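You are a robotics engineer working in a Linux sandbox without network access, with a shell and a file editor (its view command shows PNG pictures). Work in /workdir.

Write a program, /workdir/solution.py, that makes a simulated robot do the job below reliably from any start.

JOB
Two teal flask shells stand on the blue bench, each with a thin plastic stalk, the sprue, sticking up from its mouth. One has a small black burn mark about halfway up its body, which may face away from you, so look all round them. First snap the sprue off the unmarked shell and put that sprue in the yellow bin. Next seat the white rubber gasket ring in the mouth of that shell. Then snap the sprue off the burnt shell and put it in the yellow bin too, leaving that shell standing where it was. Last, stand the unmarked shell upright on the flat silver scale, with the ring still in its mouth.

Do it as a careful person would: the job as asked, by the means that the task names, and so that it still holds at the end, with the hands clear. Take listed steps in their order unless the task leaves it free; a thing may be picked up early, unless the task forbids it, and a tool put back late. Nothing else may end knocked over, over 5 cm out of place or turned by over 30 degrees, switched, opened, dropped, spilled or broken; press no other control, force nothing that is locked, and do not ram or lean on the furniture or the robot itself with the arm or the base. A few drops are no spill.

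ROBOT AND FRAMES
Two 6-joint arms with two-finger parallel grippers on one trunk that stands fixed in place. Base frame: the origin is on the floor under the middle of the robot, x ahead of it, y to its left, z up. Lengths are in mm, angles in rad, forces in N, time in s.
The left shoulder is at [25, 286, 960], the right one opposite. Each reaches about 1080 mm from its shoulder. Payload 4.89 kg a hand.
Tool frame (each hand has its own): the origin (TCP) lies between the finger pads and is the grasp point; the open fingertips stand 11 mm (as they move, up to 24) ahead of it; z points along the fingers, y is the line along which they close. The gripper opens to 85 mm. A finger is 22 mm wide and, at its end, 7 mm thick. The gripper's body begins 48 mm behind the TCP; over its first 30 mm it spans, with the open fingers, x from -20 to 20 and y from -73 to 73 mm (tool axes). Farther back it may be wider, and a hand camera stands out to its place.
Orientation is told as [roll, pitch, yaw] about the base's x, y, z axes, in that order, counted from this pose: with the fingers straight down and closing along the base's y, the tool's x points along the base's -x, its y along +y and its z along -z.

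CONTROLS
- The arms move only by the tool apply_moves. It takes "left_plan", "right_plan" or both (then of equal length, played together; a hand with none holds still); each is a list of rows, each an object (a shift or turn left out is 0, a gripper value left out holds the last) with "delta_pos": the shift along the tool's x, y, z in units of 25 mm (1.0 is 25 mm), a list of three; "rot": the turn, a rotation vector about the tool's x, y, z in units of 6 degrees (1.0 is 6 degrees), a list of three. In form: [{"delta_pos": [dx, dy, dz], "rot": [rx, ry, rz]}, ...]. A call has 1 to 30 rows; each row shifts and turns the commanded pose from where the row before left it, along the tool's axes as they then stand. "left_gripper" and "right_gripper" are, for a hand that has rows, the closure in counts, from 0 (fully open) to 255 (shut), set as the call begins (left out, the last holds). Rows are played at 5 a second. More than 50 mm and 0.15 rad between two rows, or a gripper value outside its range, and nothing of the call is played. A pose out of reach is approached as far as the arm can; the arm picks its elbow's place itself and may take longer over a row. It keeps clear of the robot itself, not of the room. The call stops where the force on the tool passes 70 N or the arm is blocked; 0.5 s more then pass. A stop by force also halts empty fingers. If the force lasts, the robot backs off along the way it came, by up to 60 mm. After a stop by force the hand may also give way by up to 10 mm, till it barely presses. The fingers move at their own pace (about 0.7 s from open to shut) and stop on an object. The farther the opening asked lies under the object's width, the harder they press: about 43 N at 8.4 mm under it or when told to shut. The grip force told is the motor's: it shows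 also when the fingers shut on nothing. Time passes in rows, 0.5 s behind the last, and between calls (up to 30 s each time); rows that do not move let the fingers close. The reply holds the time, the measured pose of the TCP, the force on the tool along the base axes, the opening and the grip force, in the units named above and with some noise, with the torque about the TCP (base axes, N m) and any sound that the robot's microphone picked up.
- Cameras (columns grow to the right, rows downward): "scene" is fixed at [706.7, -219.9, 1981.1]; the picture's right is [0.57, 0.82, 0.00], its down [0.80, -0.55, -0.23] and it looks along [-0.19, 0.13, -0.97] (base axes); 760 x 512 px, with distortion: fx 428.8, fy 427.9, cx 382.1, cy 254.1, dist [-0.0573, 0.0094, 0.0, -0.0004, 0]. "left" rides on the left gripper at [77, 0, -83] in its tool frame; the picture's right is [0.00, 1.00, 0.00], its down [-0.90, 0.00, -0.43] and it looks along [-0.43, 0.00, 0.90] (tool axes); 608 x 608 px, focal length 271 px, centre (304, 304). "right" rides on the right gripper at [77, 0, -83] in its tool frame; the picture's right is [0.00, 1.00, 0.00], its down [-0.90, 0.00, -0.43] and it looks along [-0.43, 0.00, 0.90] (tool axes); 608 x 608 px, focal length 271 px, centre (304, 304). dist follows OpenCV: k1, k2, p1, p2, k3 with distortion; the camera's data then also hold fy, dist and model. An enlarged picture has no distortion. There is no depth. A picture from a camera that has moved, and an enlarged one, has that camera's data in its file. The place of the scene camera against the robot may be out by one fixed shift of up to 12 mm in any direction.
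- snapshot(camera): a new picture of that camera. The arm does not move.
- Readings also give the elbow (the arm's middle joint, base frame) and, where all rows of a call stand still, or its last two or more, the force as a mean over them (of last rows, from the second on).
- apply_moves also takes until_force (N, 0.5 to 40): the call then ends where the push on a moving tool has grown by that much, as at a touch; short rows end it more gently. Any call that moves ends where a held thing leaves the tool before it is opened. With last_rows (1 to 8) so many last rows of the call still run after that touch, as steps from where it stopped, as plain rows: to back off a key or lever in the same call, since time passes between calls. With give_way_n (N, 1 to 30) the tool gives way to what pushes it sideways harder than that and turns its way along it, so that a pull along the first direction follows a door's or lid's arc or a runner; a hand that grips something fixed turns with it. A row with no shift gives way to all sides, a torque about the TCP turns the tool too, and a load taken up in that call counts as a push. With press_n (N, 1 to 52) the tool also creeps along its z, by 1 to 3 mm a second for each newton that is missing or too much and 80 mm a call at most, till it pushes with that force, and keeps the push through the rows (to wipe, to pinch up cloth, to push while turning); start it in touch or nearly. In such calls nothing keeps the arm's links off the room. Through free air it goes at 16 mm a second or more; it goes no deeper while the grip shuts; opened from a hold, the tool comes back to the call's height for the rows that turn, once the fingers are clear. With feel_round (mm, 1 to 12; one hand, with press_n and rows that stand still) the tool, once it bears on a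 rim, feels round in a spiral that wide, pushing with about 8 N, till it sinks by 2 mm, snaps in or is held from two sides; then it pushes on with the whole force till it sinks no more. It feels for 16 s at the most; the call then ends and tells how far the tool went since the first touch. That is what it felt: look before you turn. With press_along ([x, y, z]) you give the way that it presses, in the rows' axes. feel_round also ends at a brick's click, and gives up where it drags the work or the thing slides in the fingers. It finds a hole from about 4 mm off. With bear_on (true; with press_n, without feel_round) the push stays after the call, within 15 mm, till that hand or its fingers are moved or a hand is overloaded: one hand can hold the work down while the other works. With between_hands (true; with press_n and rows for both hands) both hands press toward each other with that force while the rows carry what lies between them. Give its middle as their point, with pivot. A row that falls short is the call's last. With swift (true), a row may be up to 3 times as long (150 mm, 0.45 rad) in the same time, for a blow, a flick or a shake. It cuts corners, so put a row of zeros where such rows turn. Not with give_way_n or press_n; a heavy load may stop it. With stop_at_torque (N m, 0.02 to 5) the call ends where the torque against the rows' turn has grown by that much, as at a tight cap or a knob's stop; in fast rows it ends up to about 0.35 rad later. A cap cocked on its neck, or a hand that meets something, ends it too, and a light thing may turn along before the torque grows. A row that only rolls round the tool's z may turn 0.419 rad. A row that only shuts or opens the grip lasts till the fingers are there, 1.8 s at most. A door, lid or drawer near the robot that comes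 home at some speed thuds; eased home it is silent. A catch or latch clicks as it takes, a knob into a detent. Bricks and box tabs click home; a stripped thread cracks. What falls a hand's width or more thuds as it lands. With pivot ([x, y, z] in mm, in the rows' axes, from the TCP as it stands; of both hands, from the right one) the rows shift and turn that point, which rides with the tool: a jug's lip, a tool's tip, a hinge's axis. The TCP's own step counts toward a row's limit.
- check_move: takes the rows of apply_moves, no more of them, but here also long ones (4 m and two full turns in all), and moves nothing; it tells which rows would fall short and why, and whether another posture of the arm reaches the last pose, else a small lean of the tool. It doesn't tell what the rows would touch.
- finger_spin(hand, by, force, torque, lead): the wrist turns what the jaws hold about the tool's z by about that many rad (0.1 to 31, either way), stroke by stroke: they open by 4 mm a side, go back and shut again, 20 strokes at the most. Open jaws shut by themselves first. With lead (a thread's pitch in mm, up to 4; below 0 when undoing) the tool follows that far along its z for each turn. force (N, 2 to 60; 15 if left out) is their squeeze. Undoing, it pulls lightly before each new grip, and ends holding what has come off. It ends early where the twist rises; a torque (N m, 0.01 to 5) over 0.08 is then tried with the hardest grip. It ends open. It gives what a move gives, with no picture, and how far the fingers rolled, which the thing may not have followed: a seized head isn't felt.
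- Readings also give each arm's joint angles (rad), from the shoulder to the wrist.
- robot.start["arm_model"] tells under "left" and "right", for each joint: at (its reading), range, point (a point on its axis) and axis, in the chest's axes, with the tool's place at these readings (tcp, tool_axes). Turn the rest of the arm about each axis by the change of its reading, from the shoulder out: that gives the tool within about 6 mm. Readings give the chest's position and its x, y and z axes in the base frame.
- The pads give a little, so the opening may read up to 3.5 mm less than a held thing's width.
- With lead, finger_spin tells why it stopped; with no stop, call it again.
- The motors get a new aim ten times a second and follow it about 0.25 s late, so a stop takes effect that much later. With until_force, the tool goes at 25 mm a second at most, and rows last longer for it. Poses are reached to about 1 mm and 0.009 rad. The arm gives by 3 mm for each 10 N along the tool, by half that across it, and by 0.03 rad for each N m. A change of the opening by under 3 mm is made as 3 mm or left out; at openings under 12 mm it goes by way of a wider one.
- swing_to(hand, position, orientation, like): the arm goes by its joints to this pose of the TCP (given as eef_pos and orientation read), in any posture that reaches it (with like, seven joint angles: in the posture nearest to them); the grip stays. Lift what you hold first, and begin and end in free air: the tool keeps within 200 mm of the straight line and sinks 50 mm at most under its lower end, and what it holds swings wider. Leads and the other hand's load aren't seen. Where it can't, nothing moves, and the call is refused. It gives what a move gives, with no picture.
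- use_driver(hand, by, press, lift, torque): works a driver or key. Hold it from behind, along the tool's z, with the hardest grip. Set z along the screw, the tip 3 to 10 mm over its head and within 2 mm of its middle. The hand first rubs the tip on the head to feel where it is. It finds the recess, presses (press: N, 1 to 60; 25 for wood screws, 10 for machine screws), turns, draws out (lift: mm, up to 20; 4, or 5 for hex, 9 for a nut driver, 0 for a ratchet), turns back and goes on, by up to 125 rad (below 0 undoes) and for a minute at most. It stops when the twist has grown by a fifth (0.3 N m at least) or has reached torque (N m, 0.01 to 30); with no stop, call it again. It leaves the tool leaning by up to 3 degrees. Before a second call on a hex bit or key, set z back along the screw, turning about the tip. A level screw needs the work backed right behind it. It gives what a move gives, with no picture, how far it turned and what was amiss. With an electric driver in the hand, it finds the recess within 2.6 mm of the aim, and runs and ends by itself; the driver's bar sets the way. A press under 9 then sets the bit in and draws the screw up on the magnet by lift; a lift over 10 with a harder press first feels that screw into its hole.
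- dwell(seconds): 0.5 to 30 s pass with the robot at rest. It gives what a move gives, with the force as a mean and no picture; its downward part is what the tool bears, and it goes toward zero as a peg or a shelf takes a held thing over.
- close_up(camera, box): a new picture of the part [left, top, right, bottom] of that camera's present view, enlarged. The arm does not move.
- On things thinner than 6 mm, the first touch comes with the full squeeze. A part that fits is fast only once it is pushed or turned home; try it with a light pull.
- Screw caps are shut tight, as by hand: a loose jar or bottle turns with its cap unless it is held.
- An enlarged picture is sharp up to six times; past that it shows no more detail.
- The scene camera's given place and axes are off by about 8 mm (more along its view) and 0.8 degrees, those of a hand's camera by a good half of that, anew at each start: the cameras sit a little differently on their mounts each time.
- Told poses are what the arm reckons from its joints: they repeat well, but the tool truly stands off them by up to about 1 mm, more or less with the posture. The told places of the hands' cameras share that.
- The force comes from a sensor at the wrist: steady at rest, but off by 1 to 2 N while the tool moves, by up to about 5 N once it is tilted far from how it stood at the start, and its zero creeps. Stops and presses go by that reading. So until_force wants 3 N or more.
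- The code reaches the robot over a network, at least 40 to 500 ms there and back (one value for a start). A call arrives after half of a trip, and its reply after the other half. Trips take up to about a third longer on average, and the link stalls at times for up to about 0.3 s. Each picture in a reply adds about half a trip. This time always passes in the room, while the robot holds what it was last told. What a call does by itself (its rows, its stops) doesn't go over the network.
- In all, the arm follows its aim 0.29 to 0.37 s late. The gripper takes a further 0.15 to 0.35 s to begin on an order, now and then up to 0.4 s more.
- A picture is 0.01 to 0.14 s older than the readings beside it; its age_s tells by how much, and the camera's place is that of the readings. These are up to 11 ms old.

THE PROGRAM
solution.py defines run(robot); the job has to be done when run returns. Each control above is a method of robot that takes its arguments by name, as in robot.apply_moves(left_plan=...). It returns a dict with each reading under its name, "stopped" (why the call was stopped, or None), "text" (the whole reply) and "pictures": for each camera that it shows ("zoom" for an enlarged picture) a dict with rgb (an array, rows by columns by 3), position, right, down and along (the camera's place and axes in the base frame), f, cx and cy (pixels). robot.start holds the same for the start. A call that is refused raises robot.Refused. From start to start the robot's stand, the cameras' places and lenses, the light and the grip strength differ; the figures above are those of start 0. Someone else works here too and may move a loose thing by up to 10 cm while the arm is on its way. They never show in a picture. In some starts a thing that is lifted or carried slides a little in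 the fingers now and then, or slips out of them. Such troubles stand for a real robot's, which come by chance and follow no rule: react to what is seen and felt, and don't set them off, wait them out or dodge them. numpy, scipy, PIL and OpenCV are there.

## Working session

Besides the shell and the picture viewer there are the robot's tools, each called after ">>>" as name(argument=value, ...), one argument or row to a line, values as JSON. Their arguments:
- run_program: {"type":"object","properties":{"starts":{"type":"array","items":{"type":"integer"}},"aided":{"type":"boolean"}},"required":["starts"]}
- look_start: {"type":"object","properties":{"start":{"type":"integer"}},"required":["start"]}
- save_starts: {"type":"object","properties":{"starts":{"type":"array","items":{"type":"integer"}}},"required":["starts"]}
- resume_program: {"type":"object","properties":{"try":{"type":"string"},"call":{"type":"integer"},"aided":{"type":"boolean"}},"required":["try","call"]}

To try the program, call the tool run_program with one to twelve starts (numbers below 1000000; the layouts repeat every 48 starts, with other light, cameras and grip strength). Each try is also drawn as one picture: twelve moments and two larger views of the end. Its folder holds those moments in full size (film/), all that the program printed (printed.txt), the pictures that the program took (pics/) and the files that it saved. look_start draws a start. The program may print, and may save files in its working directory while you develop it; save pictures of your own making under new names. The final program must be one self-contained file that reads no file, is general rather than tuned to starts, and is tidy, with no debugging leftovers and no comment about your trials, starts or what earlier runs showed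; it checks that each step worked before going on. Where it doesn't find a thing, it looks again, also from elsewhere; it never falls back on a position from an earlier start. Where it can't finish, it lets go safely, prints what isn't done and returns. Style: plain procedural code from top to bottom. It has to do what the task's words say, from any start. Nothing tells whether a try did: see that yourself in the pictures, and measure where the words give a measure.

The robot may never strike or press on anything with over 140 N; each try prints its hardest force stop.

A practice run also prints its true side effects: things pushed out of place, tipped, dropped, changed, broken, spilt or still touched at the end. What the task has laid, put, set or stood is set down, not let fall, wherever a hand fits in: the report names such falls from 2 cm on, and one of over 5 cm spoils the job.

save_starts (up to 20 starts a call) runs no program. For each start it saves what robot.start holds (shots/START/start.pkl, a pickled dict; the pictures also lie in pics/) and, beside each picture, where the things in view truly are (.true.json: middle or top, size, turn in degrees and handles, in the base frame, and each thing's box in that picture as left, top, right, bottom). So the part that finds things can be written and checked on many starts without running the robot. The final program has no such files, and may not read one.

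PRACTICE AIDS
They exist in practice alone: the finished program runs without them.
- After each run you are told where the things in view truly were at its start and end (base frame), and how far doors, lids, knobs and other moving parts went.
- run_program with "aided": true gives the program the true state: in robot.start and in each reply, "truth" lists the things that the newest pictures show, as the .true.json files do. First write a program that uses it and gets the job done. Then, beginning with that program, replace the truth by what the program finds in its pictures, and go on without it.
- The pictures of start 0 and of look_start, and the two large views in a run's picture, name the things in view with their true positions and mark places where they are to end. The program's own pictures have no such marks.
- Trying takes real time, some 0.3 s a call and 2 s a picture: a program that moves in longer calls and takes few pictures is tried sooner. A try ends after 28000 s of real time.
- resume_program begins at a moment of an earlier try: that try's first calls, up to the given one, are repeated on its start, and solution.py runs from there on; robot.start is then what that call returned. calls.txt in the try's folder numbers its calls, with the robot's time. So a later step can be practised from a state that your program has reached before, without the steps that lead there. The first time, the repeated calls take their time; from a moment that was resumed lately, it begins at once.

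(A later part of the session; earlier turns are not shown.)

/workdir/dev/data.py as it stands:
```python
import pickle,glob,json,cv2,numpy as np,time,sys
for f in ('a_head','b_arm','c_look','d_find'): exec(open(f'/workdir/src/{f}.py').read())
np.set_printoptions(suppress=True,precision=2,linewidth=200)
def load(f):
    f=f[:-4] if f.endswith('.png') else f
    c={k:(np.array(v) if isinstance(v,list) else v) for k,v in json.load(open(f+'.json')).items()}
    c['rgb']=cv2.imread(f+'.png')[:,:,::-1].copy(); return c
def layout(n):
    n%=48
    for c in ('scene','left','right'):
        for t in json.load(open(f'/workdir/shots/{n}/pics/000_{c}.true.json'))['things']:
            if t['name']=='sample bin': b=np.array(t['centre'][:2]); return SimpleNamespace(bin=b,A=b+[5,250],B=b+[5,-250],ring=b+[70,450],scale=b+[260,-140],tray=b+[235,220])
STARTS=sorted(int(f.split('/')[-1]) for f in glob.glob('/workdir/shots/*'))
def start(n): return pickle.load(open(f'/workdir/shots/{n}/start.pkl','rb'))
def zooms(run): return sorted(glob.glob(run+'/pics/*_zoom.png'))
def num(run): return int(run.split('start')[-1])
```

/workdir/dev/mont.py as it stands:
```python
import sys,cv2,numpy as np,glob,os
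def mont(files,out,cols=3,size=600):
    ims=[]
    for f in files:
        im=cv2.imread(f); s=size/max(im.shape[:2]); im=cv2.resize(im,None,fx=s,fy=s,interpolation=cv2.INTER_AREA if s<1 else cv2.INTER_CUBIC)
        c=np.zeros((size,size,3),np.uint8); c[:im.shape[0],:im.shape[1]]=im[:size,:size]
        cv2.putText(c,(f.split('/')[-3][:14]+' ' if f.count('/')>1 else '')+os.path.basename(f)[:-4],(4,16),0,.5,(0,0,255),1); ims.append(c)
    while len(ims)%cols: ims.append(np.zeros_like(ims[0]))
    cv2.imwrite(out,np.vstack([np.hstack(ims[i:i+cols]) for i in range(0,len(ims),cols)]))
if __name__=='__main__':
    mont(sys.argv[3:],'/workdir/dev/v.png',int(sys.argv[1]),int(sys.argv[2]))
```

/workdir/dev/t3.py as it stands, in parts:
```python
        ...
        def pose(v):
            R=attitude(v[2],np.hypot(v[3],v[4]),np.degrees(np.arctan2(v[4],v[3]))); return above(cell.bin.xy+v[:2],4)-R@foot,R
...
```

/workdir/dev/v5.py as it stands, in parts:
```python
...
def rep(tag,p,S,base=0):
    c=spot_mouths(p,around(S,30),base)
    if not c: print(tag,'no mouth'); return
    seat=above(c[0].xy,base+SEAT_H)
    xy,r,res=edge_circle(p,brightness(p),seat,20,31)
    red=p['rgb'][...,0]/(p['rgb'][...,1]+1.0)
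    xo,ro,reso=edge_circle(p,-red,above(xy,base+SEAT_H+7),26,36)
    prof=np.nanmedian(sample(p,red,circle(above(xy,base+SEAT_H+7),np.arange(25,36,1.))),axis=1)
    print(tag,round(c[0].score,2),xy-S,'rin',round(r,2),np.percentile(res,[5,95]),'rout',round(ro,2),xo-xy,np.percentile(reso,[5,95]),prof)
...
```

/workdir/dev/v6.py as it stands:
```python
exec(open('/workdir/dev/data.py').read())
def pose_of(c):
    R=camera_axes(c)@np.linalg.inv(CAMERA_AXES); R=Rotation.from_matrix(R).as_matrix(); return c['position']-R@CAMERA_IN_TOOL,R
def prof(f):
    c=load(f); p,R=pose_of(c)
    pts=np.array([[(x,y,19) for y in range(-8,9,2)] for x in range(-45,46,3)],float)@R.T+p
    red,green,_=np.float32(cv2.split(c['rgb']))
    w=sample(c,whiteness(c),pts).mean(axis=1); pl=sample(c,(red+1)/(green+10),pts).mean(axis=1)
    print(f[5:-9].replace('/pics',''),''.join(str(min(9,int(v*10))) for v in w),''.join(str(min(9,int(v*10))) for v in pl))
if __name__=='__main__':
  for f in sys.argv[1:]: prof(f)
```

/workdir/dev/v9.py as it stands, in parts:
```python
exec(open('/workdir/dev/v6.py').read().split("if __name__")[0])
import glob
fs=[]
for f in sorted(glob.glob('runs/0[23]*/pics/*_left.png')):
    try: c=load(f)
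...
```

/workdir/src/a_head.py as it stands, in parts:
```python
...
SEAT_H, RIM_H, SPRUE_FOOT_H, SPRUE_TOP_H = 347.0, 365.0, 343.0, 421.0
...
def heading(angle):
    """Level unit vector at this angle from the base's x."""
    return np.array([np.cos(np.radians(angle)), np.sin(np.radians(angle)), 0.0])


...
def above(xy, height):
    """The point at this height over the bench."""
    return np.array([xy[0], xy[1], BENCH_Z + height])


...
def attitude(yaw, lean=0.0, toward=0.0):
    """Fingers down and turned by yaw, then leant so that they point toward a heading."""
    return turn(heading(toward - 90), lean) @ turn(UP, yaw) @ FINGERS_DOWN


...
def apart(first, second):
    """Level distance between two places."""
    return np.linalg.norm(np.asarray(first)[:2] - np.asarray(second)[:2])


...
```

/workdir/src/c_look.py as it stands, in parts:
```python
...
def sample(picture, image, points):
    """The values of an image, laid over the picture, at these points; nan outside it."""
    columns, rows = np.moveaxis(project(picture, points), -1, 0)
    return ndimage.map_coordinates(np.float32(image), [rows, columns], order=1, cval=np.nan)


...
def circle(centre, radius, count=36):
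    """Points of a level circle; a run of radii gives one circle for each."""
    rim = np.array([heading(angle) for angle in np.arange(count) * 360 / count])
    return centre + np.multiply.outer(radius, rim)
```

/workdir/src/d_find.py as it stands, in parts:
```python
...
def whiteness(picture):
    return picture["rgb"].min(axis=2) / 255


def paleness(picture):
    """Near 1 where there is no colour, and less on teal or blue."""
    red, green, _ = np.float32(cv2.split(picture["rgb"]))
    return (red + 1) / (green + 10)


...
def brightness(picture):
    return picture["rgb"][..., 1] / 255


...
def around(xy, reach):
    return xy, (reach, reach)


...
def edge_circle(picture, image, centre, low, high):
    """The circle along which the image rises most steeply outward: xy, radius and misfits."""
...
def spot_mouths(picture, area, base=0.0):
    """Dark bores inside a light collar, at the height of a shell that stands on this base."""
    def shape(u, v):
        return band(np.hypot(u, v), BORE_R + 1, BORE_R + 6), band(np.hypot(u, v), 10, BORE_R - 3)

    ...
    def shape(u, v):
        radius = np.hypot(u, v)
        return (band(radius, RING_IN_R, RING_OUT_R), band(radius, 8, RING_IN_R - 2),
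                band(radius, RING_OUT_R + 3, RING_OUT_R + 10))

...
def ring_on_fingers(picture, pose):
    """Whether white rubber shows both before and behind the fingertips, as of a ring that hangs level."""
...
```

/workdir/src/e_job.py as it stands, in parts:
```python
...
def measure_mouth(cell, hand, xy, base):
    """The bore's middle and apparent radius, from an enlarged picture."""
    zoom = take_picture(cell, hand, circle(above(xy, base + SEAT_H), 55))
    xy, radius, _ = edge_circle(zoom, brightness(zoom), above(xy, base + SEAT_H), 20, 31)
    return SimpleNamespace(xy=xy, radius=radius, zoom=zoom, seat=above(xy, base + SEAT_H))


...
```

```bash
cd /workdir; head -12 runs/030_start30/log.txt | cut -c1-200; python3 dev/mont.py 3 520 runs/030_start30/pics/{116,141}_left.png runs/030_start29/pics/114_left.png
```

```text
   7.7 c3 find(left shell 555.00 [576.0, 192.0] 347.00) -> {xy=[588.6, 206.6] yaw=0 score=0.42}
   7.7 c4 measure_mouth(left [588.6, 206.6] 0.00) -> {xy=[589.6, 207.3] radius=28.05}
   7.7 c4 spout_heading(pic [589.6, 207.3] 0.00) -> 90.00
  17.8 c7 find(left shell 555.00 [589.6, 207.3] 347.00) -> {xy=[581.2, 196.9] yaw=0 score=0.46}
  17.8 c8 measure_mouth(left [581.2, 196.9] 0.00) -> {xy=[582.2, 196.3] radius=24.83}
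  17.8 c8 spout_heading(pic [582.2, 196.3] 0.00) -> 89.00
  17.8 c8 calibrate(left {xy=[585.9, 201.8] base=0.00 spout=89.00 handle_seen=True has_sprue=True}) -> None
  28.1 c11 burn_area(pic {xy=[585.9, 201.8] base=0.00 spout=89.00 handle_seen=True has_sprue=True}) -> 0
  32.1 c13 burn_area(pic {xy=[585.9, 201.8] base=0.00 spout=89.00 handle_seen=True has_sprue=True}) -> 0
  36.2 c15 burn_area(pic {xy=[585.9, 201.8] base=0.00 spout=89.00 handle_seen=True has_sprue=True}) -> 0
  40.2 c17 burn_area(pic {xy=[585.9, 201.8] base=0.00 spout=89.00 handle_seen=True has_sprue=True}) -> 0
  40.2 c17 look_round(left {xy=[585.9, 201.8] base=0.00 spout=89.00 handle_seen=True has_sprue=True} 45) -> 0
```

View /workdir/dev/v.png

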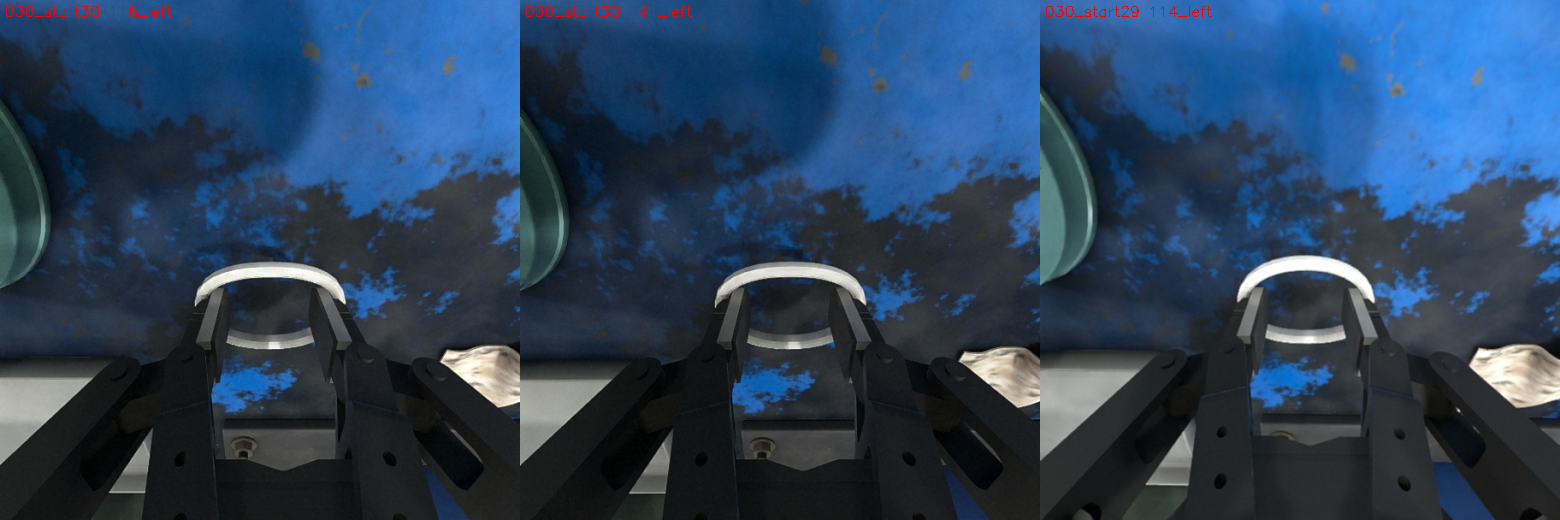

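```bash
cd /workdir; cat > dev/v10.py <<'EOF'
exec(open('/workdir/dev/v6.py').read().split("if __name__")[0])
import glob,re,os
ERR={}
for f in glob.glob('runs/*/log.txt'):
    L=open(f).read().split('\n'); n=num(f.split('/')[1])
    m=[re.search(r'xy=\[(.*?), (.*?)\] radius=([\d.]+)',l) for l in L[:8] if 'measure_mouth(left' in l]
    if len(m)==2 and 'calibrate' in ''.join(L[:9]):
        a,b=[np.array(x.groups(),float) for x in m]
        ERR[n]=np.r_[(a[:2]-b[:2])/2,208*(1-54/(a[2]+b[2]))]@attitude(-90)
def test(picture,pose):
    out=[]
    for side in (1,-1):
        strip=pose[0]+np.array([[(side*x,y,19.0) for y in range(-8,9,2)] for x in range(8,47)])@pose[1].T
        light=sample(picture,whiteness(picture),strip).mean(axis=1)
        ridge=light-ndimage.grey_opening(light,size=17)
        pale=sample(picture,paleness(picture),strip).mean(axis=1)
        s=(ridge*(pale>.85))[12:27]
        out.append((round(float(s.max()),2),int(s.argmax()+20)))
    return out
for f in sorted(glob.glob('runs/0[23]*/pics/*_left.png')):
    try: c=load(f)
    except Exception as e: continue
    p,R=pose_of(c); n=num(f.split('/')[1])
    if R[2,2]<-.999 and (abs(p[2]-778.5)<2 or abs(p[2]-1127)<4) and n in ERR:
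        c['position']=c['position']-R@ERR[n]
        print(f[5:-9].replace('/pics',''),int(p[2]),test(c,(p,R)),ring_on_fingers(c,(p,R)))
EOF
python3 dev/v10.py
```

```text
022_start11/119 1126 [(0.0, 20), (0.19, 34)] False
026_start11/105 778 [(0.77, 22), (0.59, 29)] True
026_start11/112 1126 [(0.84, 20), (0.67, 29)] True
026_start13/115 777 [(0.83, 21), (0.74, 27)] True
026_start13/121 1126 [(0.8, 26), (0.45, 27)] True
026_start17/107 777 [(0.86, 25), (0.54, 26)] True
026_start17/116 1126 [(0.73, 25), (0.48, 26)] True
026_start18/105 777 [(0.8, 20), (0.58, 27)] True
026_start18/112 1126 [(0.74, 23), (0.76, 26)] True
026_start19/105 777 [(0.84, 25), (0.56, 27)] True
026_start19/114 1126 [(0.76, 22), (0.53, 26)] True
026_start8/103 777 [(0.84, 23), (0.6, 27)] True
026_start8/109 1126 [(0.77, 26), (0.46, 27)] True
030_start20/110 778 [(0.82, 22), (0.72, 27)] True
030_start20/117 1126 [(0.83, 22), (0.75, 26)] True
030_start22/112 777 [(0.79, 23), (0.62, 27)] True
030_start22/121 1126 [(0.88, 20), (0.73, 26)] True
030_start24/112 777 [(0.74, 23), (0.65, 27)] True
030_start24/119 1126 [(0.8, 26), (0.48, 27)] True
030_start26/117 778 [(0.65, 22), (0.62, 28)] True
030_start26/124 1126 [(0.81, 20), (0.67, 28)] True
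030_start27/106 777 [(0.82, 20), (0.64, 26)] True
030_start27/114 1126 [(0.77, 22), (0.39, 26)] True
030_start29/114 777 [(0.82, 25), (0.7, 26)] True
030_start29/120 1126 [(0.79, 26), (0.39, 26)] True
030_start29/173 777 [(0.81, 25), (0.83, 26)] True
030_start29/179 1126 [(0.83, 26), (0.42, 27)] True
030_start30/116 778 [(0.0, 20), (0.3, 34)] False
030_start30/141 778 [(0.0, 20), (0.28, 34)] False
030_start30/163 778 [(0.0, 20), (0.27, 34)] False
030_start30/188 777 [(0.0, 20), (0.32, 34)] False
030_start30/212 778 [(0.0, 20), (0.4, 34)] False
030_start30/235 778 [(0.0, 20), (0.42, 34)] False
030_start31/112 778 [(0.81, 25), (0.68, 27)] True
030_start31/118 1127 [(0.81, 22), (0.77, 25)] True
030_start32/105 778 [(0.8, 24), (0.75, 27)] True
030_start32/115 1126 [(0.76, 23), (0.6, 26)] True
030_start33/117 1125 [(0.82, 26), (0.37, 27)] True
031_start30/119 776 [(0.6, 20), (0.63, 33)] True
031_start30/129 1127 [(0.62, 34), (0.0, 20)] False
031_start30/153 777 [(0.6, 24), (0.65, 33)] False
031_start30/165 1127 [(0.62, 34), (0.0, 20)] False
031_start30/175 1130 [(0.43, 34), (0.0, 20)] False
032_start30/119 777 [(0.47, 22), (0.67, 34)] True
032_start30/129 1127 [(0.39, 34), (0.44, 20)] False
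032_start30/130 1127 [(0.4, 34), (0.44, 20)] False
032_start30/140 1128 [(0.0, 20), (0.11, 32)] False
032_start30/167 1128 [(0.51, 34), (0.0, 20)] False
032_start30/168 1128 [(0.5, 34), (0.0, 20)] False
032_start30/178 1124 [(0.0, 20), (0.0, 20)] False
032_start30/193 777 [(0.41, 23), (0.59, 34)] False
032_start30/202 1128 [(0.58, 34), (0.0, 20)] False
032_start30/203 1128 [(0.59, 34), (0.0, 20)] False
032_start30/213 1129 [(0.0, 20), (0.42, 32)] False
032_start30/228 777 [(0.46, 20), (0.67, 34)] False
032_start30/237 1127 [(0.66, 34), (0.0, 20)] False
032_start30/238 1127 [(0.64, 34), (0.0, 20)] False
032_start30/246 1125 [(0.0, 20), (0.38, 33)] False
032_start30/260 777 [(0.5, 22), (0.65, 34)] False
032_start30/269 1127 [(0.0, 20), (0.0, 20)] False
032_start30/270 1127 [(0.0, 20), (0.0, 20)] False
032_start30/277 1125 [(0.0, 20), (0.0, 20)] False
032_start30/290 776 [(0.52, 20), (0.67, 34)] False
032_start30/298 1128 [(0.0, 20), (0.0, 20)] False
032_start30/299 1128 [(0.0, 20), (0.26, 34)] False
032_start30/309 1128 [(0.75, 20), (0.0, 20)] False
033_start30/119 776 [(0.35, 20), (0.0, 20)] False
033_start30/132 1130 [(0.36, 34), (0.0, 20)] False
033_start30/184 1123 [(0.17, 34), (0.48, 28)] False
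033_start30/185 1123 [(0.17, 34), (0.46, 28)] False
033_start30/194 1123 [(0.0, 20), (0.19, 28)] False
033_start30/195 1123 [(0.0, 20), (0.59, 27)] False
033_start30/203 1123 [(0.0, 20), (0.55, 27)] False
034_start30/128 1130 [(0.45, 33), (0.0, 20)] False
034_start30/129 1130 [(0.5, 33), (0.0, 20)] False
034_start30/137 1126 [(0.0, 20), (0.6, 23)] False
034_start30/154 777 [(0.48, 21), (0.32, 34)] False
034_start30/163 1128 [(0.59, 34), (0.0, 20)] False
034_start30/164 1128 [(0.55, 34), (0.0, 20)] False
034_start30/171 1128 [(0.0, 20), (0.47, 32)] False
034_start30/186 776 [(0.41, 23), (0.67, 34)] False
034_start30/195 1128 [(0.45, 33), (0.0, 20)] False
034_start30/196 1128 [(0.44, 34), (0.0, 20)] False
034_start30/203 1126 [(0.0, 20), (0.0, 20)] False
034_start30/219 777 [(0.45, 23), (0.71, 34)] False
034_start30/231 1129 [(0.58, 34), (0.0, 20)] False
034_start30/232 1129 [(0.57, 34), (0.0, 20)] False
034_start30/239 1128 [(0.0, 20), (0.52, 26)] False
034_start30/255 777 [(0.44, 21), (0.21, 34)] False
034_start30/267 1129 [(0.49, 34), (0.0, 20)] False
034_start30/268 1129 [(0.47, 34), (0.0, 20)] False
034_start30/274 1128 [(0.0, 20), (0.36, 25)] False
034_start30/297 1128 [(0.46, 34), (0.0, 20)] False
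034_start30/298 1128 [(0.46, 34), (0.0, 20)] False
034_start30/304 1128 [(0.0, 20), (0.35, 20)] False
034_start30/319 777 [(0.48, 21), (0.57, 34)] False
034_start30/331 1128 [(0.0, 20), (0.0, 20)] False
034_start30/332 1128 [(0.0, 20), (0.0, 20)] False
034_start30/338 1123 [(0.0, 20), (0.09, 33)] False
034_start30/339 1123 [(0.0, 20), (0.1, 33)] False
034_start30/361 777 [(0.41, 23), (0.67, 34)] False
034_start30/372 1128 [(0.0, 20), (0.0, 20)] False
034_start30/373 1128 [(0.0, 20), (0.0, 20)] False
034_start30/381 1126 [(0.0, 20), (0.42, 20)] False
034_start30/382 1125 [(0.0, 20), (0.45, 20)] False
034_start30/388 1126 [(0.0, 20), (0.0, 20)] False
034_start30/389 1126 [(0.0, 20), (0.0, 20)] False
034_start30/404 1130 [(0.64, 29), (0.43, 24)] True
```

```bash
cd /workdir; python3 dev/mont.py 4 400 runs/030_start30/pics/{005,010,027,033}_zoom.png runs/030_start29/pics/{005,010}_zoom.png runs/030_start26/pics/{005,010}_zoom.png; for d in runs/0{26,30}_*; do echo $d $(grep -m4 measure_mouth $d/log.txt | grep -o "xy=.*" | tr -d '}' ); done
```

```text
runs/026_start11 xy=[583.3, 208.1] radius=27.80 xy=[585.2, 194.0] radius=27.62 xy=[586.1, -298.5] radius=27.26 xy=[582.9, -301.9] radius=27.38
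runs/026_start13 xy=[638.4, 247.2] radius=28.02 xy=[631.6, 254.0] radius=28.07 xy=[632.4, -253.6] radius=26.14 xy=[638.0, -247.9] radius=26.27
runs/026_start17 xy=[632.8, 202.9] radius=27.85 xy=[638.2, 198.1] radius=27.77 xy=[635.6, -303.3] radius=26.83 xy=[633.8, -298.1] radius=27.03
runs/026_start18 xy=[639.7, 246.8] radius=26.15 xy=[629.8, 251.3] radius=26.16 xy=[637.6, -245.6] radius=27.32 xy=[632.6, -254.7] radius=27.37
runs/026_start19 xy=[636.6, 153.6] radius=27.83 xy=[632.3, 148.2] radius=27.52 xy=[640.1, -349.5] radius=26.31 xy=[630.0, -352.6] radius=26.53
runs/026_start8 xy=[634.0, 247.6] radius=26.91 xy=[638.1, 253.7] radius=26.91 xy=[633.8, -249.3] radius=26.83 xy=[636.0, -250.8] radius=27.00
runs/030_start20 xy=[583.8, 147.6] radius=26.39 xy=[585.2, 151.3] radius=26.41 xy=[583.4, -354.2] radius=26.07 xy=[586.6, -344.6] radius=26.18
runs/030_start22 xy=[632.0, 197.2] radius=26.70 xy=[636.4, 203.2] radius=26.65 xy=[633.5, -297.0] radius=27.41 xy=[636.5, -302.4] radius=27.47
runs/030_start24 xy=[634.4, 152.9] radius=26.83 xy=[634.2, 145.8] radius=26.69 xy=[638.2, -347.0] radius=27.72 xy=[632.4, -353.1] radius=27.91
runs/030_start26 xy=[584.7, 205.8] radius=27.84 xy=[584.2, 193.8] radius=27.82 xy=[586.2, -306.6] radius=25.97 xy=[583.5, -295.9] radius=26.09
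runs/030_start27 xy=[636.1, 195.6] radius=27.24 xy=[633.9, 205.5] radius=27.46 xy=[631.1, -297.3] radius=26.79 xy=[639.0, -302.9] radius=26.86
runs/030_start29 xy=[639.9, 152.6] radius=27.06 xy=[631.7, 147.8] radius=27.18 xy=[636.1, -352.1] radius=26.36 xy=[633.4, -348.5] radius=26.44
runs/030_start30 xy=[589.6, 207.3] radius=28.05 xy=[582.2, 196.3] radius=24.83 xy=[583.7, -303.3] radius=26.54 xy=[585.0, -299.0] radius=26.65
runs/030_start31 xy=[634.9, 197.7] radius=26.42 xy=[634.0, 200.9] radius=26.46 xy=[633.2, -299.3] radius=27.43 xy=[637.1, -300.8] radius=27.55
runs/030_start32 xy=[637.4, 252.8] radius=26.60 xy=[633.8, 246.8] radius=26.62 xy=[641.1, -252.2] radius=26.46 xy=[629.4, -247.1] radius=26.56
runs/030_start33 xy=[635.7, 147.1] radius=25.40 xy=[636.1, 153.5] radius=25.38 xy=[637.4, -351.7] radius=27.25 xy=[633.1, -348.8] radius=27.35[ WARN:0@0.103] global loadsave.cpp:275 findDecoder imread_('runs/030_start26/pics/005_zoom.png'): can't open/read file: check file path/integrity
Traceback (most recent call last):
  File "/workdir/dev/mont.py", line 11, in <module>
    mont(sys.argv[3:],'/workdir/dev/v.png',int(sys.argv[1]),int(sys.argv[2]))
    ~~~~^^^^^^^^^^^^^^^^^^^^^^^^^^^^^^^^^^^^^^^^^^^^^^^^^^^^^^^^^^^^^^^^^^^^^
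  File "/workdir/dev/mont.py", line 5, in mont
    im=cv2.imread(f); s=size/max(im.shape[:2]); im=cv2.resize(im,None,fx=s,fy=s,interpolation=cv2.INTER_AREA if s<1 else cv2.INTER_CUBIC)
                                 ^^^^^^^^
AttributeError: 'NoneType' object has no attribute 'shape'
```

View /workdir/dev/v.png

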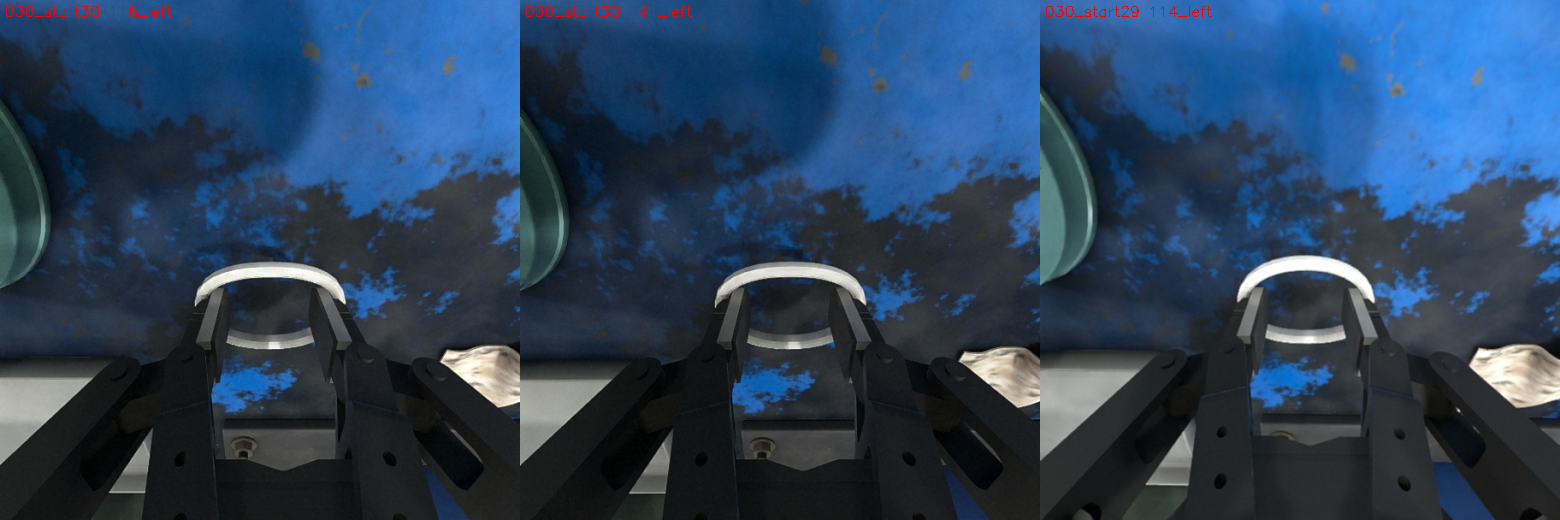

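```bash
cd /workdir; python3 dev/mont.py 4 400 runs/030_start30/pics/{005,010,027,033}_zoom.png; cat > dev/v11.py <<'EOF'
exec(open('/workdir/dev/data.py').read())
for f,xy in (('005',(588.6,206.6)),('010',(581.2,196.9))):
    c=load(f'runs/030_start30/pics/{f}_zoom.png')
    radii=np.arange(20,31,.5)
    rays=sample(c,brightness(c),circle(above(xy,SEAT_H),radii,12))
    print(np.round(rays.T*99).astype(int))
EOF
python3 dev/v11.py
```

```text
[[ 1  8  5  4  5  4  4  5  4  4  5  5  5  6  5  6  9 15 27 37 59 61]
 [ 5  6  5  5  5  5  4  4  4  5  4  5  5  7  5  7  8 15 21 39 51 56]
 [ 6  5  6  4  5  4  4  4  4  5  5  5  5  4  4  5  8 14 27 39 40 38]
 [71 74 73 73 69 65 65 66 59 59 59 59 57 52 49 47 47 47 48 51 48 48]
 [ 0  1  0  0  1  0  1  2  1  7  7  6  5  7 11 17 24 51 49 49 48 47]
 [ 1  1  1  0  0  1  1  1  1  1  1  1  1  1  0  5 41 41 40 40 39 39]
 [ 0  1  1  1  1  0  1  1  0  1  1  1  1  1  5 50 55 54 48 21 21 20]
 [ 0  2  1  1  0  0  1  0  0  0  1  2  1  1 39 45 45 42 42 41 41 39]
 [ 1  1  1  1  1  1  1  1  1  1  1  1  1  1 42 47 45 45 44 42 42 40]
 [52 55 53 49 47 44 46 44 44 41 40 42 45 48 46 47 46 45 46 45 44 44]
 [ 1  1  1  1  1  1  1  3  2  1  0  0  1  1  1  7 53 45 45 43 44 42]
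 [ 1  0  0  0  0  0  0  0  1  7  6  5  6  5  5  8 13 26 51 50 50 46]]
[[ 2  2  2  3  2  2  2  2  2  2  1  1  0 59 69 67 64 61 59 56 49 46]
 [ 1  1  0  1  0  2  1  2  2 37 56 54 52 51 51 47 47 47 77 74 75 77]
 [ 2  1  1  2  1  1  0 24 63 58 56 54 53 52 52 51 79 81 81 82 82 81]
 [50 42 42 37 37 18  9 11 54 53 48 49 47 46 45 44 44 96 96 97 98 99]
 [ 2  2  2  1  0  2  2  1  1 10 67 55 53 51 49 48 48 46 49 68 85 83]
 [ 1  3  1  1  0  1  1  1  1  0  1  0  0  2 22 52 49 49 49 49 47 46]
 [ 0  1  1  1  0  2  1  0  2  3 12 11 11 10 11 11 11 20 25 28 44 45]
 [ 0  0  0  0  0  1  1  1  6  6  5  5  5  5  5  5  5  4  4  5  6  8]
 [ 1  1  0  1  0  1  2  3  9  7  7  7  7  6  7  7  8  8  8  9  9  9]
 [37 36 36 37 37 36 37 37 37 38 38 37 35 36 28 26 25 26 25 26 28 30]
 [ 1  1  1  1  0  1  1  0  1  1  1  2  1  1  1  2  6  6  6  7 12 18]
 [ 1  1  1  1  0  1  1  1  2  1  1  0  2  1  3  1  1 12 51 61 59 55]]
```

View /workdir/dev/v.png

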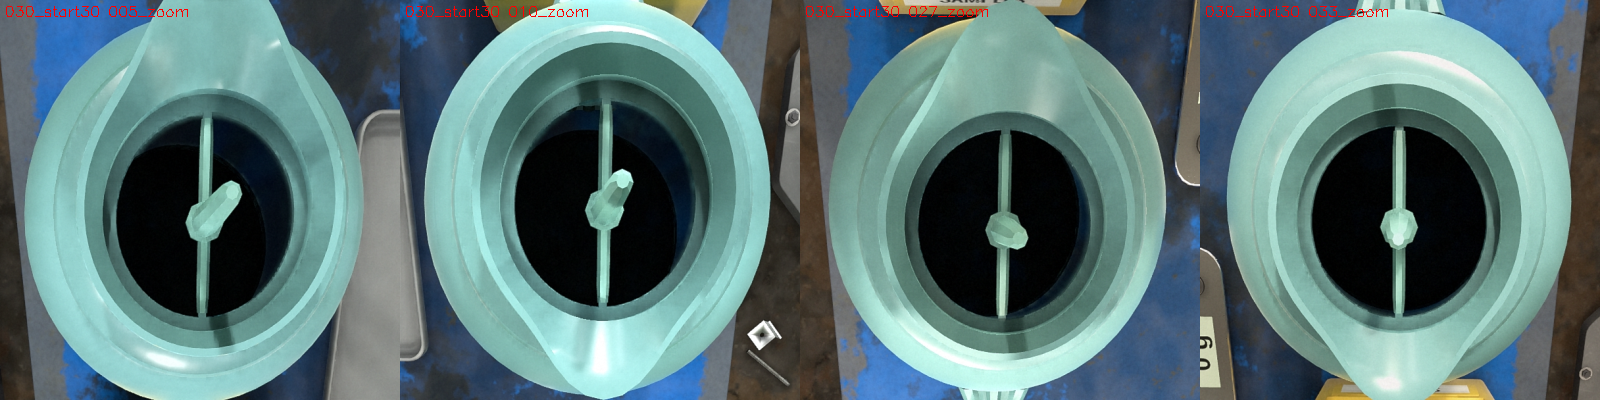

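```bash
cd /workdir; cat > dev/v12.py <<'EOF'
exec(open('/workdir/dev/data.py').read())
import re
rng=np.random.default_rng(0)
def bore(zoom,xy,base=0):
    xy,_,_=edge_circle(zoom,np.minimum(brightness(zoom),0.3),above(xy,base+SEAT_H),16,38)
    return edge_circle(zoom,brightness(zoom),above(xy,base+SEAT_H),21,30)
worst=[]
for run in sorted(glob.glob('runs/0[23]*_start*')):
    if not glob.glob(run+'/log.txt'): continue
    L=layout(num(run))
    for f in zooms(run):
        c=load(f); p=c['position']
        for P,base in ((L.A,0),(L.B,0),(L.scale,18)):
            if apart(p,P)<30 and abs(p[2]-720-555-base)<5:
                m=spot_mouths(c,around(P,20),base)
                if not m: print(f,'no mouth'); continue
                x0,r0,_=edge_circle(c,brightness(c),above(m[0].xy,base+SEAT_H),20,31)
                x1,r1,mf=bore(c,m[0].xy,base)
                dev=max(apart(bore(c,x1+5*heading(a)[:2],base)[0],x1) for a in (0,120,240))
                worst.append((apart(x0,x1),abs(r0-r1),dev,np.percentile(abs(mf),70)))
                if max(worst[-1])>.35: print(f,np.round(worst[-1],2),x1,round(r1,2))
print(len(worst),np.percentile(worst,[50,90,99],axis=0))
EOF
python3 dev/v12.py
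```

```text
runs/021_start11/pics/005_zoom.png [6.54 1.5  0.01 0.14] [583.3  208.15] 27.8
runs/021_start11/pics/010_zoom.png no mouth
runs/021_start11/pics/025_zoom.png no mouth
runs/021_start11/pics/030_zoom.png no mouth
runs/021_start11/pics/088_zoom.png no mouth
runs/021_start11/pics/104_zoom.png no mouth
runs/021_start12/pics/005_zoom.png no mouth
runs/021_start12/pics/010_zoom.png no mouth
runs/021_start12/pics/027_zoom.png no mouth
runs/021_start12/pics/032_zoom.png no mouth
runs/021_start12/pics/095_zoom.png no mouth
runs/021_start12/pics/113_zoom.png no mouth
runs/021_start12/pics/125_zoom.png no mouth
runs/021_start12/pics/165_zoom.png no mouth
runs/021_start12/pics/213_zoom.png no mouth
runs/021_start12/pics/236_zoom.png no mouth
runs/021_start13/pics/005_zoom.png no mouth
runs/021_start13/pics/010_zoom.png no mouth
runs/021_start13/pics/027_zoom.png no mouth
runs/021_start13/pics/032_zoom.png no mouth
runs/021_start13/pics/093_zoom.png no mouth
runs/021_start13/pics/110_zoom.png no mouth
runs/021_start13/pics/148_zoom.png no mouth
runs/021_start13/pics/160_zoom.png no mouth
runs/021_start13/pics/199_zoom.png no mouth
runs/021_start14/pics/010_zoom.png no mouth
runs/021_start14/pics/027_zoom.png no mouth
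runs/021_start14/pics/032_zoom.png no mouth
runs/021_start14/pics/087_zoom.png no mouth
runs/021_start14/pics/102_zoom.png no mouth
runs/021_start14/pics/191_zoom.png no mouth
runs/021_start14/pics/214_zoom.png no mouth
runs/021_start16/pics/005_zoom.png no mouth
runs/021_start16/pics/010_zoom.png [16.78  1.59  0.06  0.33] [588.08 197.97] 26.7
runs/021_start16/pics/027_zoom.png [0.36 0.1  0.02 0.09] [ 587.39 -310.37] 25.9
runs/021_start16/pics/032_zoom.png [5.7  1.25 0.02 0.1 ] [ 584.3  -291.13] 26.1
runs/021_start16/pics/091_zoom.png no mouth
runs/021_start16/pics/109_zoom.png no mouth
runs/021_start16/pics/143_zoom.png no mouth
runs/021_start17/pics/005_zoom.png no mouth
runs/021_start17/pics/010_zoom.png no mouth
runs/021_start17/pics/026_zoom.png no mouth
runs/021_start17/pics/031_zoom.png no mouth
runs/021_start17/pics/096_zoom.png no mouth
runs/021_start17/pics/113_zoom.png no mouth
runs/021_start17/pics/157_zoom.png no mouth
runs/021_start17/pics/200_zoom.png no mouth
runs/021_start8/pics/005_zoom.png no mouth
runs/021_start8/pics/010_zoom.png no mouth
runs/021_start8/pics/027_zoom.png no mouth
runs/021_start8/pics/032_zoom.png no mouth
runs/021_start8/pics/090_zoom.png no mouth
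runs/021_start8/pics/107_zoom.png no mouth
runs/021_start8/pics/198_zoom.png no mouth
runs/021_start9/pics/005_zoom.png no mouth
runs/021_start9/pics/010_zoom.png no mouth
runs/021_start9/pics/026_zoom.png no mouth
runs/021_start9/pics/031_zoom.png [9.92 3.21 0.01 0.18] [ 630.34 -351.16] 27.62
runs/021_start9/pics/086_zoom.png no mouth
runs/021_start9/pics/104_zoom.png no mouth
runs/021_start9/pics/223_zoom.png no mouth
runs/026_start11/pics/005_zoom.png [4.9  0.01 0.01 0.18] [583.3  208.07] 27.79
runs/026_start11/pics/010_zoom.png no mouth
runs/026_start11/pics/025_zoom.png no mouth
runs/026_start11/pics/030_zoom.png no mouth
runs/026_start11/pics/092_zoom.png no mouth
runs/026_start11/pics/109_zoom.png no mouth
runs/026_start11/pics/147_zoom.png no mouth
runs/026_start11/pics/193_zoom.png no mouth
runs/026_start11/pics/219_zoom.png no mouth
runs/026_start13/pics/010_zoom.png no mouth
runs/026_start13/pics/027_zoom.png no mouth
runs/026_start13/pics/032_zoom.png no mouth
runs/026_start13/pics/098_zoom.png no mouth
runs/026_start13/pics/118_zoom.png no mouth
runs/026_start13/pics/132_zoom.png no mouth
runs/026_start13/pics/162_zoom.png no mouth
runs/026_start13/pics/205_zoom.png no mouth
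runs/026_start13/pics/224_zoom.png [3.2  2.61 0.01 0.13] [639.18 272.9 ] 25.08
runs/026_start13/pics/247_zoom.png no mouth
runs/026_start17/pics/005_zoom.png no mouth
runs/026_start17/pics/010_zoom.png no mouth
runs/026_start17/pics/026_zoom.png no mouth
runs/026_start17/pics/031_zoom.png no mouth
runs/026_start17/pics/092_zoom.png no mouth
runs/026_start17/pics/110_zoom.png no mouth
runs/026_start17/pics/127_zoom.png no mouth
runs/026_start17/pics/151_zoom.png no mouth
runs/026_start17/pics/203_zoom.png no mouth
runs/026_start17/pics/229_zoom.png no mouth
runs/026_start18/pics/010_zoom.png no mouth
runs/026_start18/pics/032_zoom.png no mouth
runs/026_start18/pics/090_zoom.png no mouth
runs/026_start18/pics/108_zoom.png no mouth
runs/026_start18/pics/123_zoom.png [0.12 0.03 0.06 0.54] [637.   246.53] 25.59
runs/026_start18/pics/221_zoom.png no mouth
runs/026_start19/pics/005_zoom.png no mouth
runs/026_start19/pics/010_zoom.png no mouth
runs/026_start19/pics/028_zoom.png no mouth
runs/026_start19/pics/034_zoom.png no mouth
runs/026_start19/pics/090_zoom.png no mouth
runs/026_start19/pics/108_zoom.png no mouth
runs/026_start19/pics/125_zoom.png [0.1  0.01 0.07 0.68] [628.16 148.21] 27.58
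runs/026_start19/pics/165_zoom.png no mouth
runs/026_start19/pics/236_zoom.png no mouth
runs/026_start8/pics/005_zoom.png no mouth
runs/026_start8/pics/010_zoom.png no mouth
runs/026_start8/pics/027_zoom.png no mouth
runs/026_start8/pics/032_zoom.png no mouth
runs/026_start8/pics/090_zoom.png no mouth
runs/026_start8/pics/107_zoom.png no mouth
runs/026_start8/pics/120_zoom.png [0.07 0.03 0.01 0.46] [642.65 251.84] 26.37
runs/026_start8/pics/153_zoom.png no mouth
runs/026_start8/pics/197_zoom.png no mouth
runs/026_start8/pics/223_zoom.png no mouth
runs/027_start20/pics/005_zoom.png no mouth
runs/027_start20/pics/010_zoom.png no mouth
runs/027_start20/pics/027_zoom.png no mouth
runs/027_start20/pics/032_zoom.png [6.26 1.89 0.01 0.09] [ 586.45 -344.66] 26.21
runs/027_start21/pics/005_zoom.png no mouth
runs/027_start21/pics/010_zoom.png no mouth
runs/027_start21/pics/027_zoom.png no mouth
runs/027_start21/pics/032_zoom.png no mouth
runs/027_start22/pics/005_zoom.png no mouth
runs/027_start22/pics/010_zoom.png no mouth
runs/027_start22/pics/030_zoom.png no mouth
runs/027_start22/pics/035_zoom.png no mouth
runs/027_start22/pics/090_zoom.png no mouth
runs/027_start23/pics/005_zoom.png no mouth
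runs/027_start23/pics/010_zoom.png no mouth
runs/027_start23/pics/032_zoom.png no mouth
runs/027_start28/pics/005_zoom.png no mouth
runs/027_start28/pics/010_zoom.png no mouth
runs/027_start28/pics/026_zoom.png no mouth
runs/027_start28/pics/036_zoom.png no mouth
runs/027_start28/pics/093_zoom.png no mouth
runs/028_start22/pics/005_zoom.png no mouth
runs/028_start22/pics/010_zoom.png no mouth
runs/028_start22/pics/029_zoom.png no mouth
runs/028_start22/pics/034_zoom.png no mouth
runs/028_start22/pics/090_zoom.png no mouth
runs/028_start24/pics/005_zoom.png no mouth
runs/028_start24/pics/010_zoom.png no mouth
runs/028_start24/pics/027_zoom.png no mouth
runs/028_start24/pics/032_zoom.png no mouth
runs/028_start24/pics/089_zoom.png no mouth
runs/028_start24/pics/111_zoom.png no mouth
runs/028_start24/pics/135_zoom.png no mouth
runs/028_start24/pics/159_zoom.png no mouth
runs/028_start24/pics/183_zoom.png no mouth
runs/028_start24/pics/206_zoom.png no mouth
runs/028_start25/pics/005_zoom.png no mouth
runs/028_start25/pics/010_zoom.png no mouth
runs/028_start25/pics/027_zoom.png no mouth
runs/028_start25/pics/032_zoom.png no mouth
runs/028_start25/pics/083_zoom.png no mouth
runs/029_start22/pics/005_zoom.png no mouth
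runs/029_start22/pics/010_zoom.png no mouth
runs/029_start22/pics/030_zoom.png no mouth
runs/029_start22/pics/035_zoom.png no mouth
runs/029_start22/pics/092_zoom.png no mouth
runs/029_start22/pics/113_zoom.png no mouth
runs/029_start22/pics/135_zoom.png no mouth
runs/029_start25/pics/005_zoom.png no mouth
runs/029_start25/pics/010_zoom.png no mouth
runs/029_start25/pics/027_zoom.png no mouth
runs/029_start25/pics/032_zoom.png no mouth
runs/029_start25/pics/084_zoom.png no mouth
runs/029_start25/pics/112_zoom.png no mouth
runs/030_start20/pics/005_zoom.png no mouth
runs/030_start20/pics/010_zoom.png no mouth
runs/030_start20/pics/027_zoom.png no mouth
runs/030_start20/pics/095_zoom.png no mouth
runs/030_start20/pics/113_zoom.png no mouth
runs/030_start20/pics/137_zoom.png no mouth
runs/030_start20/pics/165_zoom.png no mouth
runs/030_start20/pics/235_zoom.png no mouth
runs/030_start22/pics/005_zoom.png no mouth
runs/030_start22/pics/010_zoom.png no mouth
runs/030_start22/pics/030_zoom.png no mouth
runs/030_start22/pics/035_zoom.png no mouth
runs/030_start22/pics/097_zoom.png no mouth
runs/030_start22/pics/115_zoom.png no mouth
runs/030_start22/pics/138_zoom.png no mouth
runs/030_start22/pics/166_zoom.png no mouth
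runs/030_start22/pics/213_zoom.png no mouth
runs/030_start22/pics/236_zoom.png no mouth
runs/030_start24/pics/005_zoom.png no mouth
runs/030_start24/pics/010_zoom.png no mouth
runs/030_start24/pics/029_zoom.png no mouth
runs/030_start24/pics/034_zoom.png no mouth
runs/030_start24/pics/097_zoom.png no mouth
runs/030_start24/pics/115_zoom.png no mouth
runs/030_start24/pics/132_zoom.png [0.04 0.02 0.05 0.41] [632.52 144.05] 26.81
runs/030_start24/pics/220_zoom.png no mouth
runs/030_start24/pics/244_zoom.png no mouth
runs/030_start26/pics/007_zoom.png no mouth
runs/030_start26/pics/012_zoom.png no mouth
runs/030_start26/pics/029_zoom.png no mouth
runs/030_start26/pics/034_zoom.png no mouth
runs/030_start26/pics/102_zoom.png no mouth
runs/030_start26/pics/120_zoom.png no mouth
runs/030_start26/pics/137_zoom.png no mouth
runs/030_start26/pics/243_zoom.png no mouth
runs/030_start27/pics/005_zoom.png no mouth
runs/030_start27/pics/010_zoom.png no mouth
runs/030_start27/pics/027_zoom.png no mouth
runs/030_start27/pics/032_zoom.png no mouth
runs/030_start27/pics/093_zoom.png no mouth
runs/030_start27/pics/110_zoom.png no mouth
runs/030_start27/pics/128_zoom.png no mouth
runs/030_start27/pics/227_zoom.png no mouth
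runs/030_start29/pics/005_zoom.png no mouth
runs/030_start29/pics/010_zoom.png no mouth
runs/030_start29/pics/027_zoom.png no mouth
runs/030_start29/pics/032_zoom.png no mouth
runs/030_start29/pics/099_zoom.png no mouth
runs/030_start29/pics/117_zoom.png no mouth
runs/030_start29/pics/136_zoom.png no mouth
runs/030_start29/pics/159_zoom.png no mouth
runs/030_start29/pics/176_zoom.png no mouth
runs/030_start29/pics/192_zoom.png no mouth
runs/030_start29/pics/226_zoom.png no mouth
runs/030_start29/pics/298_zoom.png no mouth
runs/030_start30/pics/005_zoom.png no mouth
runs/030_start30/pics/010_zoom.png no mouth
runs/030_start30/pics/027_zoom.png no mouth
runs/030_start30/pics/033_zoom.png no mouth
runs/030_start30/pics/099_zoom.png no mouth
runs/030_start30/pics/127_zoom.png no mouth
runs/030_start30/pics/152_zoom.png no mouth
runs/030_start30/pics/173_zoom.png no mouth
runs/030_start30/pics/198_zoom.png no mouth
runs/030_start30/pics/222_zoom.png no mouth
runs/030_start30/pics/245_zoom.png no mouth
runs/030_start31/pics/005_zoom.png no mouth
runs/030_start31/pics/010_zoom.png no mouth
runs/030_start31/pics/027_zoom.png no mouth
runs/030_start31/pics/032_zoom.png no mouth
runs/030_start31/pics/095_zoom.png no mouth
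runs/030_start31/pics/115_zoom.png no mouth
runs/030_start31/pics/131_zoom.png no mouth
runs/030_start31/pics/212_zoom.png no mouth
runs/030_start31/pics/236_zoom.png no mouth
runs/030_start32/pics/005_zoom.png no mouth
runs/030_start32/pics/010_zoom.png no mouth
runs/030_start32/pics/026_zoom.png no mouth
runs/030_start32/pics/031_zoom.png no mouth
runs/030_start32/pics/092_zoom.png no mouth
runs/030_start32/pics/109_zoom.png no mouth
runs/030_start32/pics/128_zoom.png no mouth
runs/030_start32/pics/163_zoom.png no mouth
runs/030_start32/pics/236_zoom.png no mouth
runs/030_start33/pics/005_zoom.png [9.06 0.86 0.02 0.14] [635.69 147.09] 25.41
runs/030_start33/pics/010_zoom.png [5.14 0.66 0.01 0.1 ] [636.12 153.53] 25.39
runs/030_start33/pics/027_zoom.png no mouth
runs/030_start33/pics/032_zoom.png no mouth
runs/030_start33/pics/093_zoom.png no mouth
runs/030_start33/pics/114_zoom.png no mouth
runs/030_start33/pics/130_zoom.png [0.11 0.08 0.14 0.45] [636.78 148.94] 24.09
runs/030_start33/pics/169_zoom.png [3.43 2.85 0.01 0.11] [637.24 153.63] 24.01
runs/030_start33/pics/217_zoom.png no mouth
runs/030_start33/pics/242_zoom.png no mouth
41 [[ 0.04  0.02  0.01  0.12]
 [ 6.26  1.59  0.05  0.41]
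 [14.04  3.07  0.11  0.63]]
```

```bash
cd /workdir; cat > dev/v12.py <<'EOF'
exec(open('/workdir/dev/data.py').read())
def bore(zoom,xy,base=0):
    xy,_,_=edge_circle(zoom,np.minimum(brightness(zoom),0.3),above(xy,base+SEAT_H),16,38)
    return edge_circle(zoom,brightness(zoom),above(xy,base+SEAT_H),21,30)
worst=[];out=[]
for run in sorted(glob.glob('runs/0[23]*_start*')):
    if not glob.glob(run+'/log.txt'): continue
    L=layout(num(run))
    for f in zooms(run):
        c=load(f); p=c['position']
        H,W=c['rgb'].shape[:2]
        d=c['along']+c['right']*(W/2-c['cx'])/c['f']+c['down']*(H/2-c['cy'])/c['f']
        for P,base in ((L.A,0),(L.B,0),(L.scale,18)):
            g=(p+d*(720+base+SEAT_H-p[2])/d[2])[:2]
            if apart(g,P)<20 and 480<p[2]-720-base<640:
                x0,r0,_=edge_circle(c,brightness(c),above(g,base+SEAT_H),20,31)
                x1,r1,mf=bore(c,g,base)
                dev=max(apart(bore(c,x1+6*heading(a)[:2],base)[0],x1) for a in (0,120,240))
                worst.append((apart(x0,x1),abs(r0-r1),dev,np.percentile(abs(mf),70)))
                if worst[-1][2]>.4 or worst[-1][3]>.8: out.append(f'{f} {np.round(worst[-1],2)} {x1} {r1:.2f}')
print('\n'.join(out[:25]))
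print(len(worst),np.percentile(worst,[50,90,99],axis=0))
EOF
python3 dev/v12.py
```

```text
runs/021_start16/pics/187_zoom.png [8.04 2.39 9.97 3.29] [583.6  199.78] 23.94
runs/021_start16/pics/214_zoom.png [ 0.6   1.72 14.1   2.54] [ 843.4  -186.39] 25.06
runs/021_start9/pics/086_zoom.png [5.97 0.93 6.81 2.79] [631.16 155.16] 24.84
runs/030_start20/pics/137_zoom.png [7.15 0.86 0.51 0.74] [583.72 145.3 ] 25.96
runs/030_start22/pics/138_zoom.png [9.22 1.09 0.2  1.24] [632.61 196.75] 26.11
runs/030_start27/pics/110_zoom.png [11.42  0.36  0.34  1.  ] [639.58 201.53] 27.15
runs/030_start27/pics/128_zoom.png [9.96 0.23 1.2  1.64] [633.17 203.01] 26.99
runs/030_start31/pics/131_zoom.png [9.05 2.7  1.82 0.35] [634.03 201.31] 25.83
runs/030_start33/pics/169_zoom.png [3.08 1.35 3.95 3.48] [637.83 149.73] 27.30
342 [[ 4.63  0.47  0.01  0.13]
 [ 9.04  2.7   0.02  0.27]
 [11.65  4.27  3.08  2.17]]
```

```bash
cd /workdir; for d in runs/03[1-4]_*; do echo $d; tail -4 $d/printed.txt | cut -c1-200; done; grep -n -E "truth gasket|70 N|force" runs/030_start30/log.txt | tail -22 | cut -c1-170
```

```text
runs/031_start30
W41 p1 [(41, 3)] held 19 tilt 0 | tcp 40 F2 ring 20/1 => off 1 z 13 tilt 1
W39 p0 [(39, 3)] held 20 tilt 1 | tcp 39 F1 ring 19/1 => off 1 z 10 tilt 10
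not lifted [ 578.  196. 1076.]
runs/032_start30
W39 p0 [(39, 8)] held 20 tilt 0 | tcp 24 F6 ring 9/9 => off 1 z 13 tilt 3
W41 p0 [(41, 14)] held 20 tilt 0 | tcp 23 F5 ring 10/13 => off 0 z 8 tilt 9
W39 p0 [(39, 14)] held 20 tilt 0 | tcp 22 F3 ring 9/14 => off 1 z 8 tilt 11
W41 p0 [(41, 22)] held 20 tilt 1 | tcp 25 F6 ring 10/10 => off 1 z 11 tilt 9
runs/033_start30
   not lifted [ 587.  203. 1071.] 0
   not lifted [ 587.  203. 1071.] 0
   not lifted [ 587.  203. 1071.] 0
   not lifted [ 587.  203. 1071.] 0
runs/034_start30
   not lifted [ 587.  202. 1076.] 8
   not lifted [ 601.  208. 1084.] 31
   not lifted [ 595.  213. 1080.] 26
   not lifted [ 592.  209. 1078.] 27
122: 368.1 c155    truth gasket ring [646.0, 403.0, 758.0] None None
123: 373.6 c157    truth gasket ring [646.0, 405.0, 725.0] None None
135: 403.2 c170 !! ['stopped in row 5 (left hand): the force on the tool changed ']
136: 409.2 c173 !! ['stopped in row 4 (left hand): the force on the tool changed ']
137: 410.9 c174    truth gasket ring [645.0, 406.0, 759.0] None None
141: 412.7 c176    truth gasket ring [645.0, 406.0, 1019.0] None None
142: 420.6 c177    truth gasket ring [646.0, 406.0, 759.0] None None
143: 426.1 c179    truth gasket ring [645.0, 406.0, 724.0] None None
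155: 459.9 c194 !! ['stopped in row 4 (left hand): the force on the tool changed ']
156: 461.6 c195    truth gasket ring [644.0, 407.0, 759.0] None None
160: 463.4 c197    truth gasket ring [645.0, 407.0, 1019.0] None None
161: 471.1 c198    truth gasket ring [645.0, 406.0, 759.0] None None
162: 476.6 c200    truth gasket ring [645.0, 407.0, 724.0] None None
164: 480.0 c201    truth gasket ring [647.0, 404.0, 723.0] None None
165: 481.8 c202    truth gasket ring [646.0, 409.0, 741.0] None None
167: 483.6 c203    truth gasket ring [663.0, 238.0, 1165.0] None None
175: 488.7 c206    truth gasket ring [721.0, 444.0, 818.0] None None
176: 494.8 c207    truth gasket ring [722.0, 443.0, 820.0] None None
178: 494.8 c208 !! ['stopped in row 4 (left hand): the force on the tool passed its limit at 70 N (the readings are from after the stop); the commanded pose is now the me
179: 494.8 c208    truth gasket ring [808.0, 475.0, 821.0] None None
182: 498.5 c210    truth gasket ring [346.0, 584.0, 1266.0] None None
183: 504.0 c211    truth gasket ring [343.0, 583.0, 1263.0] None None
```

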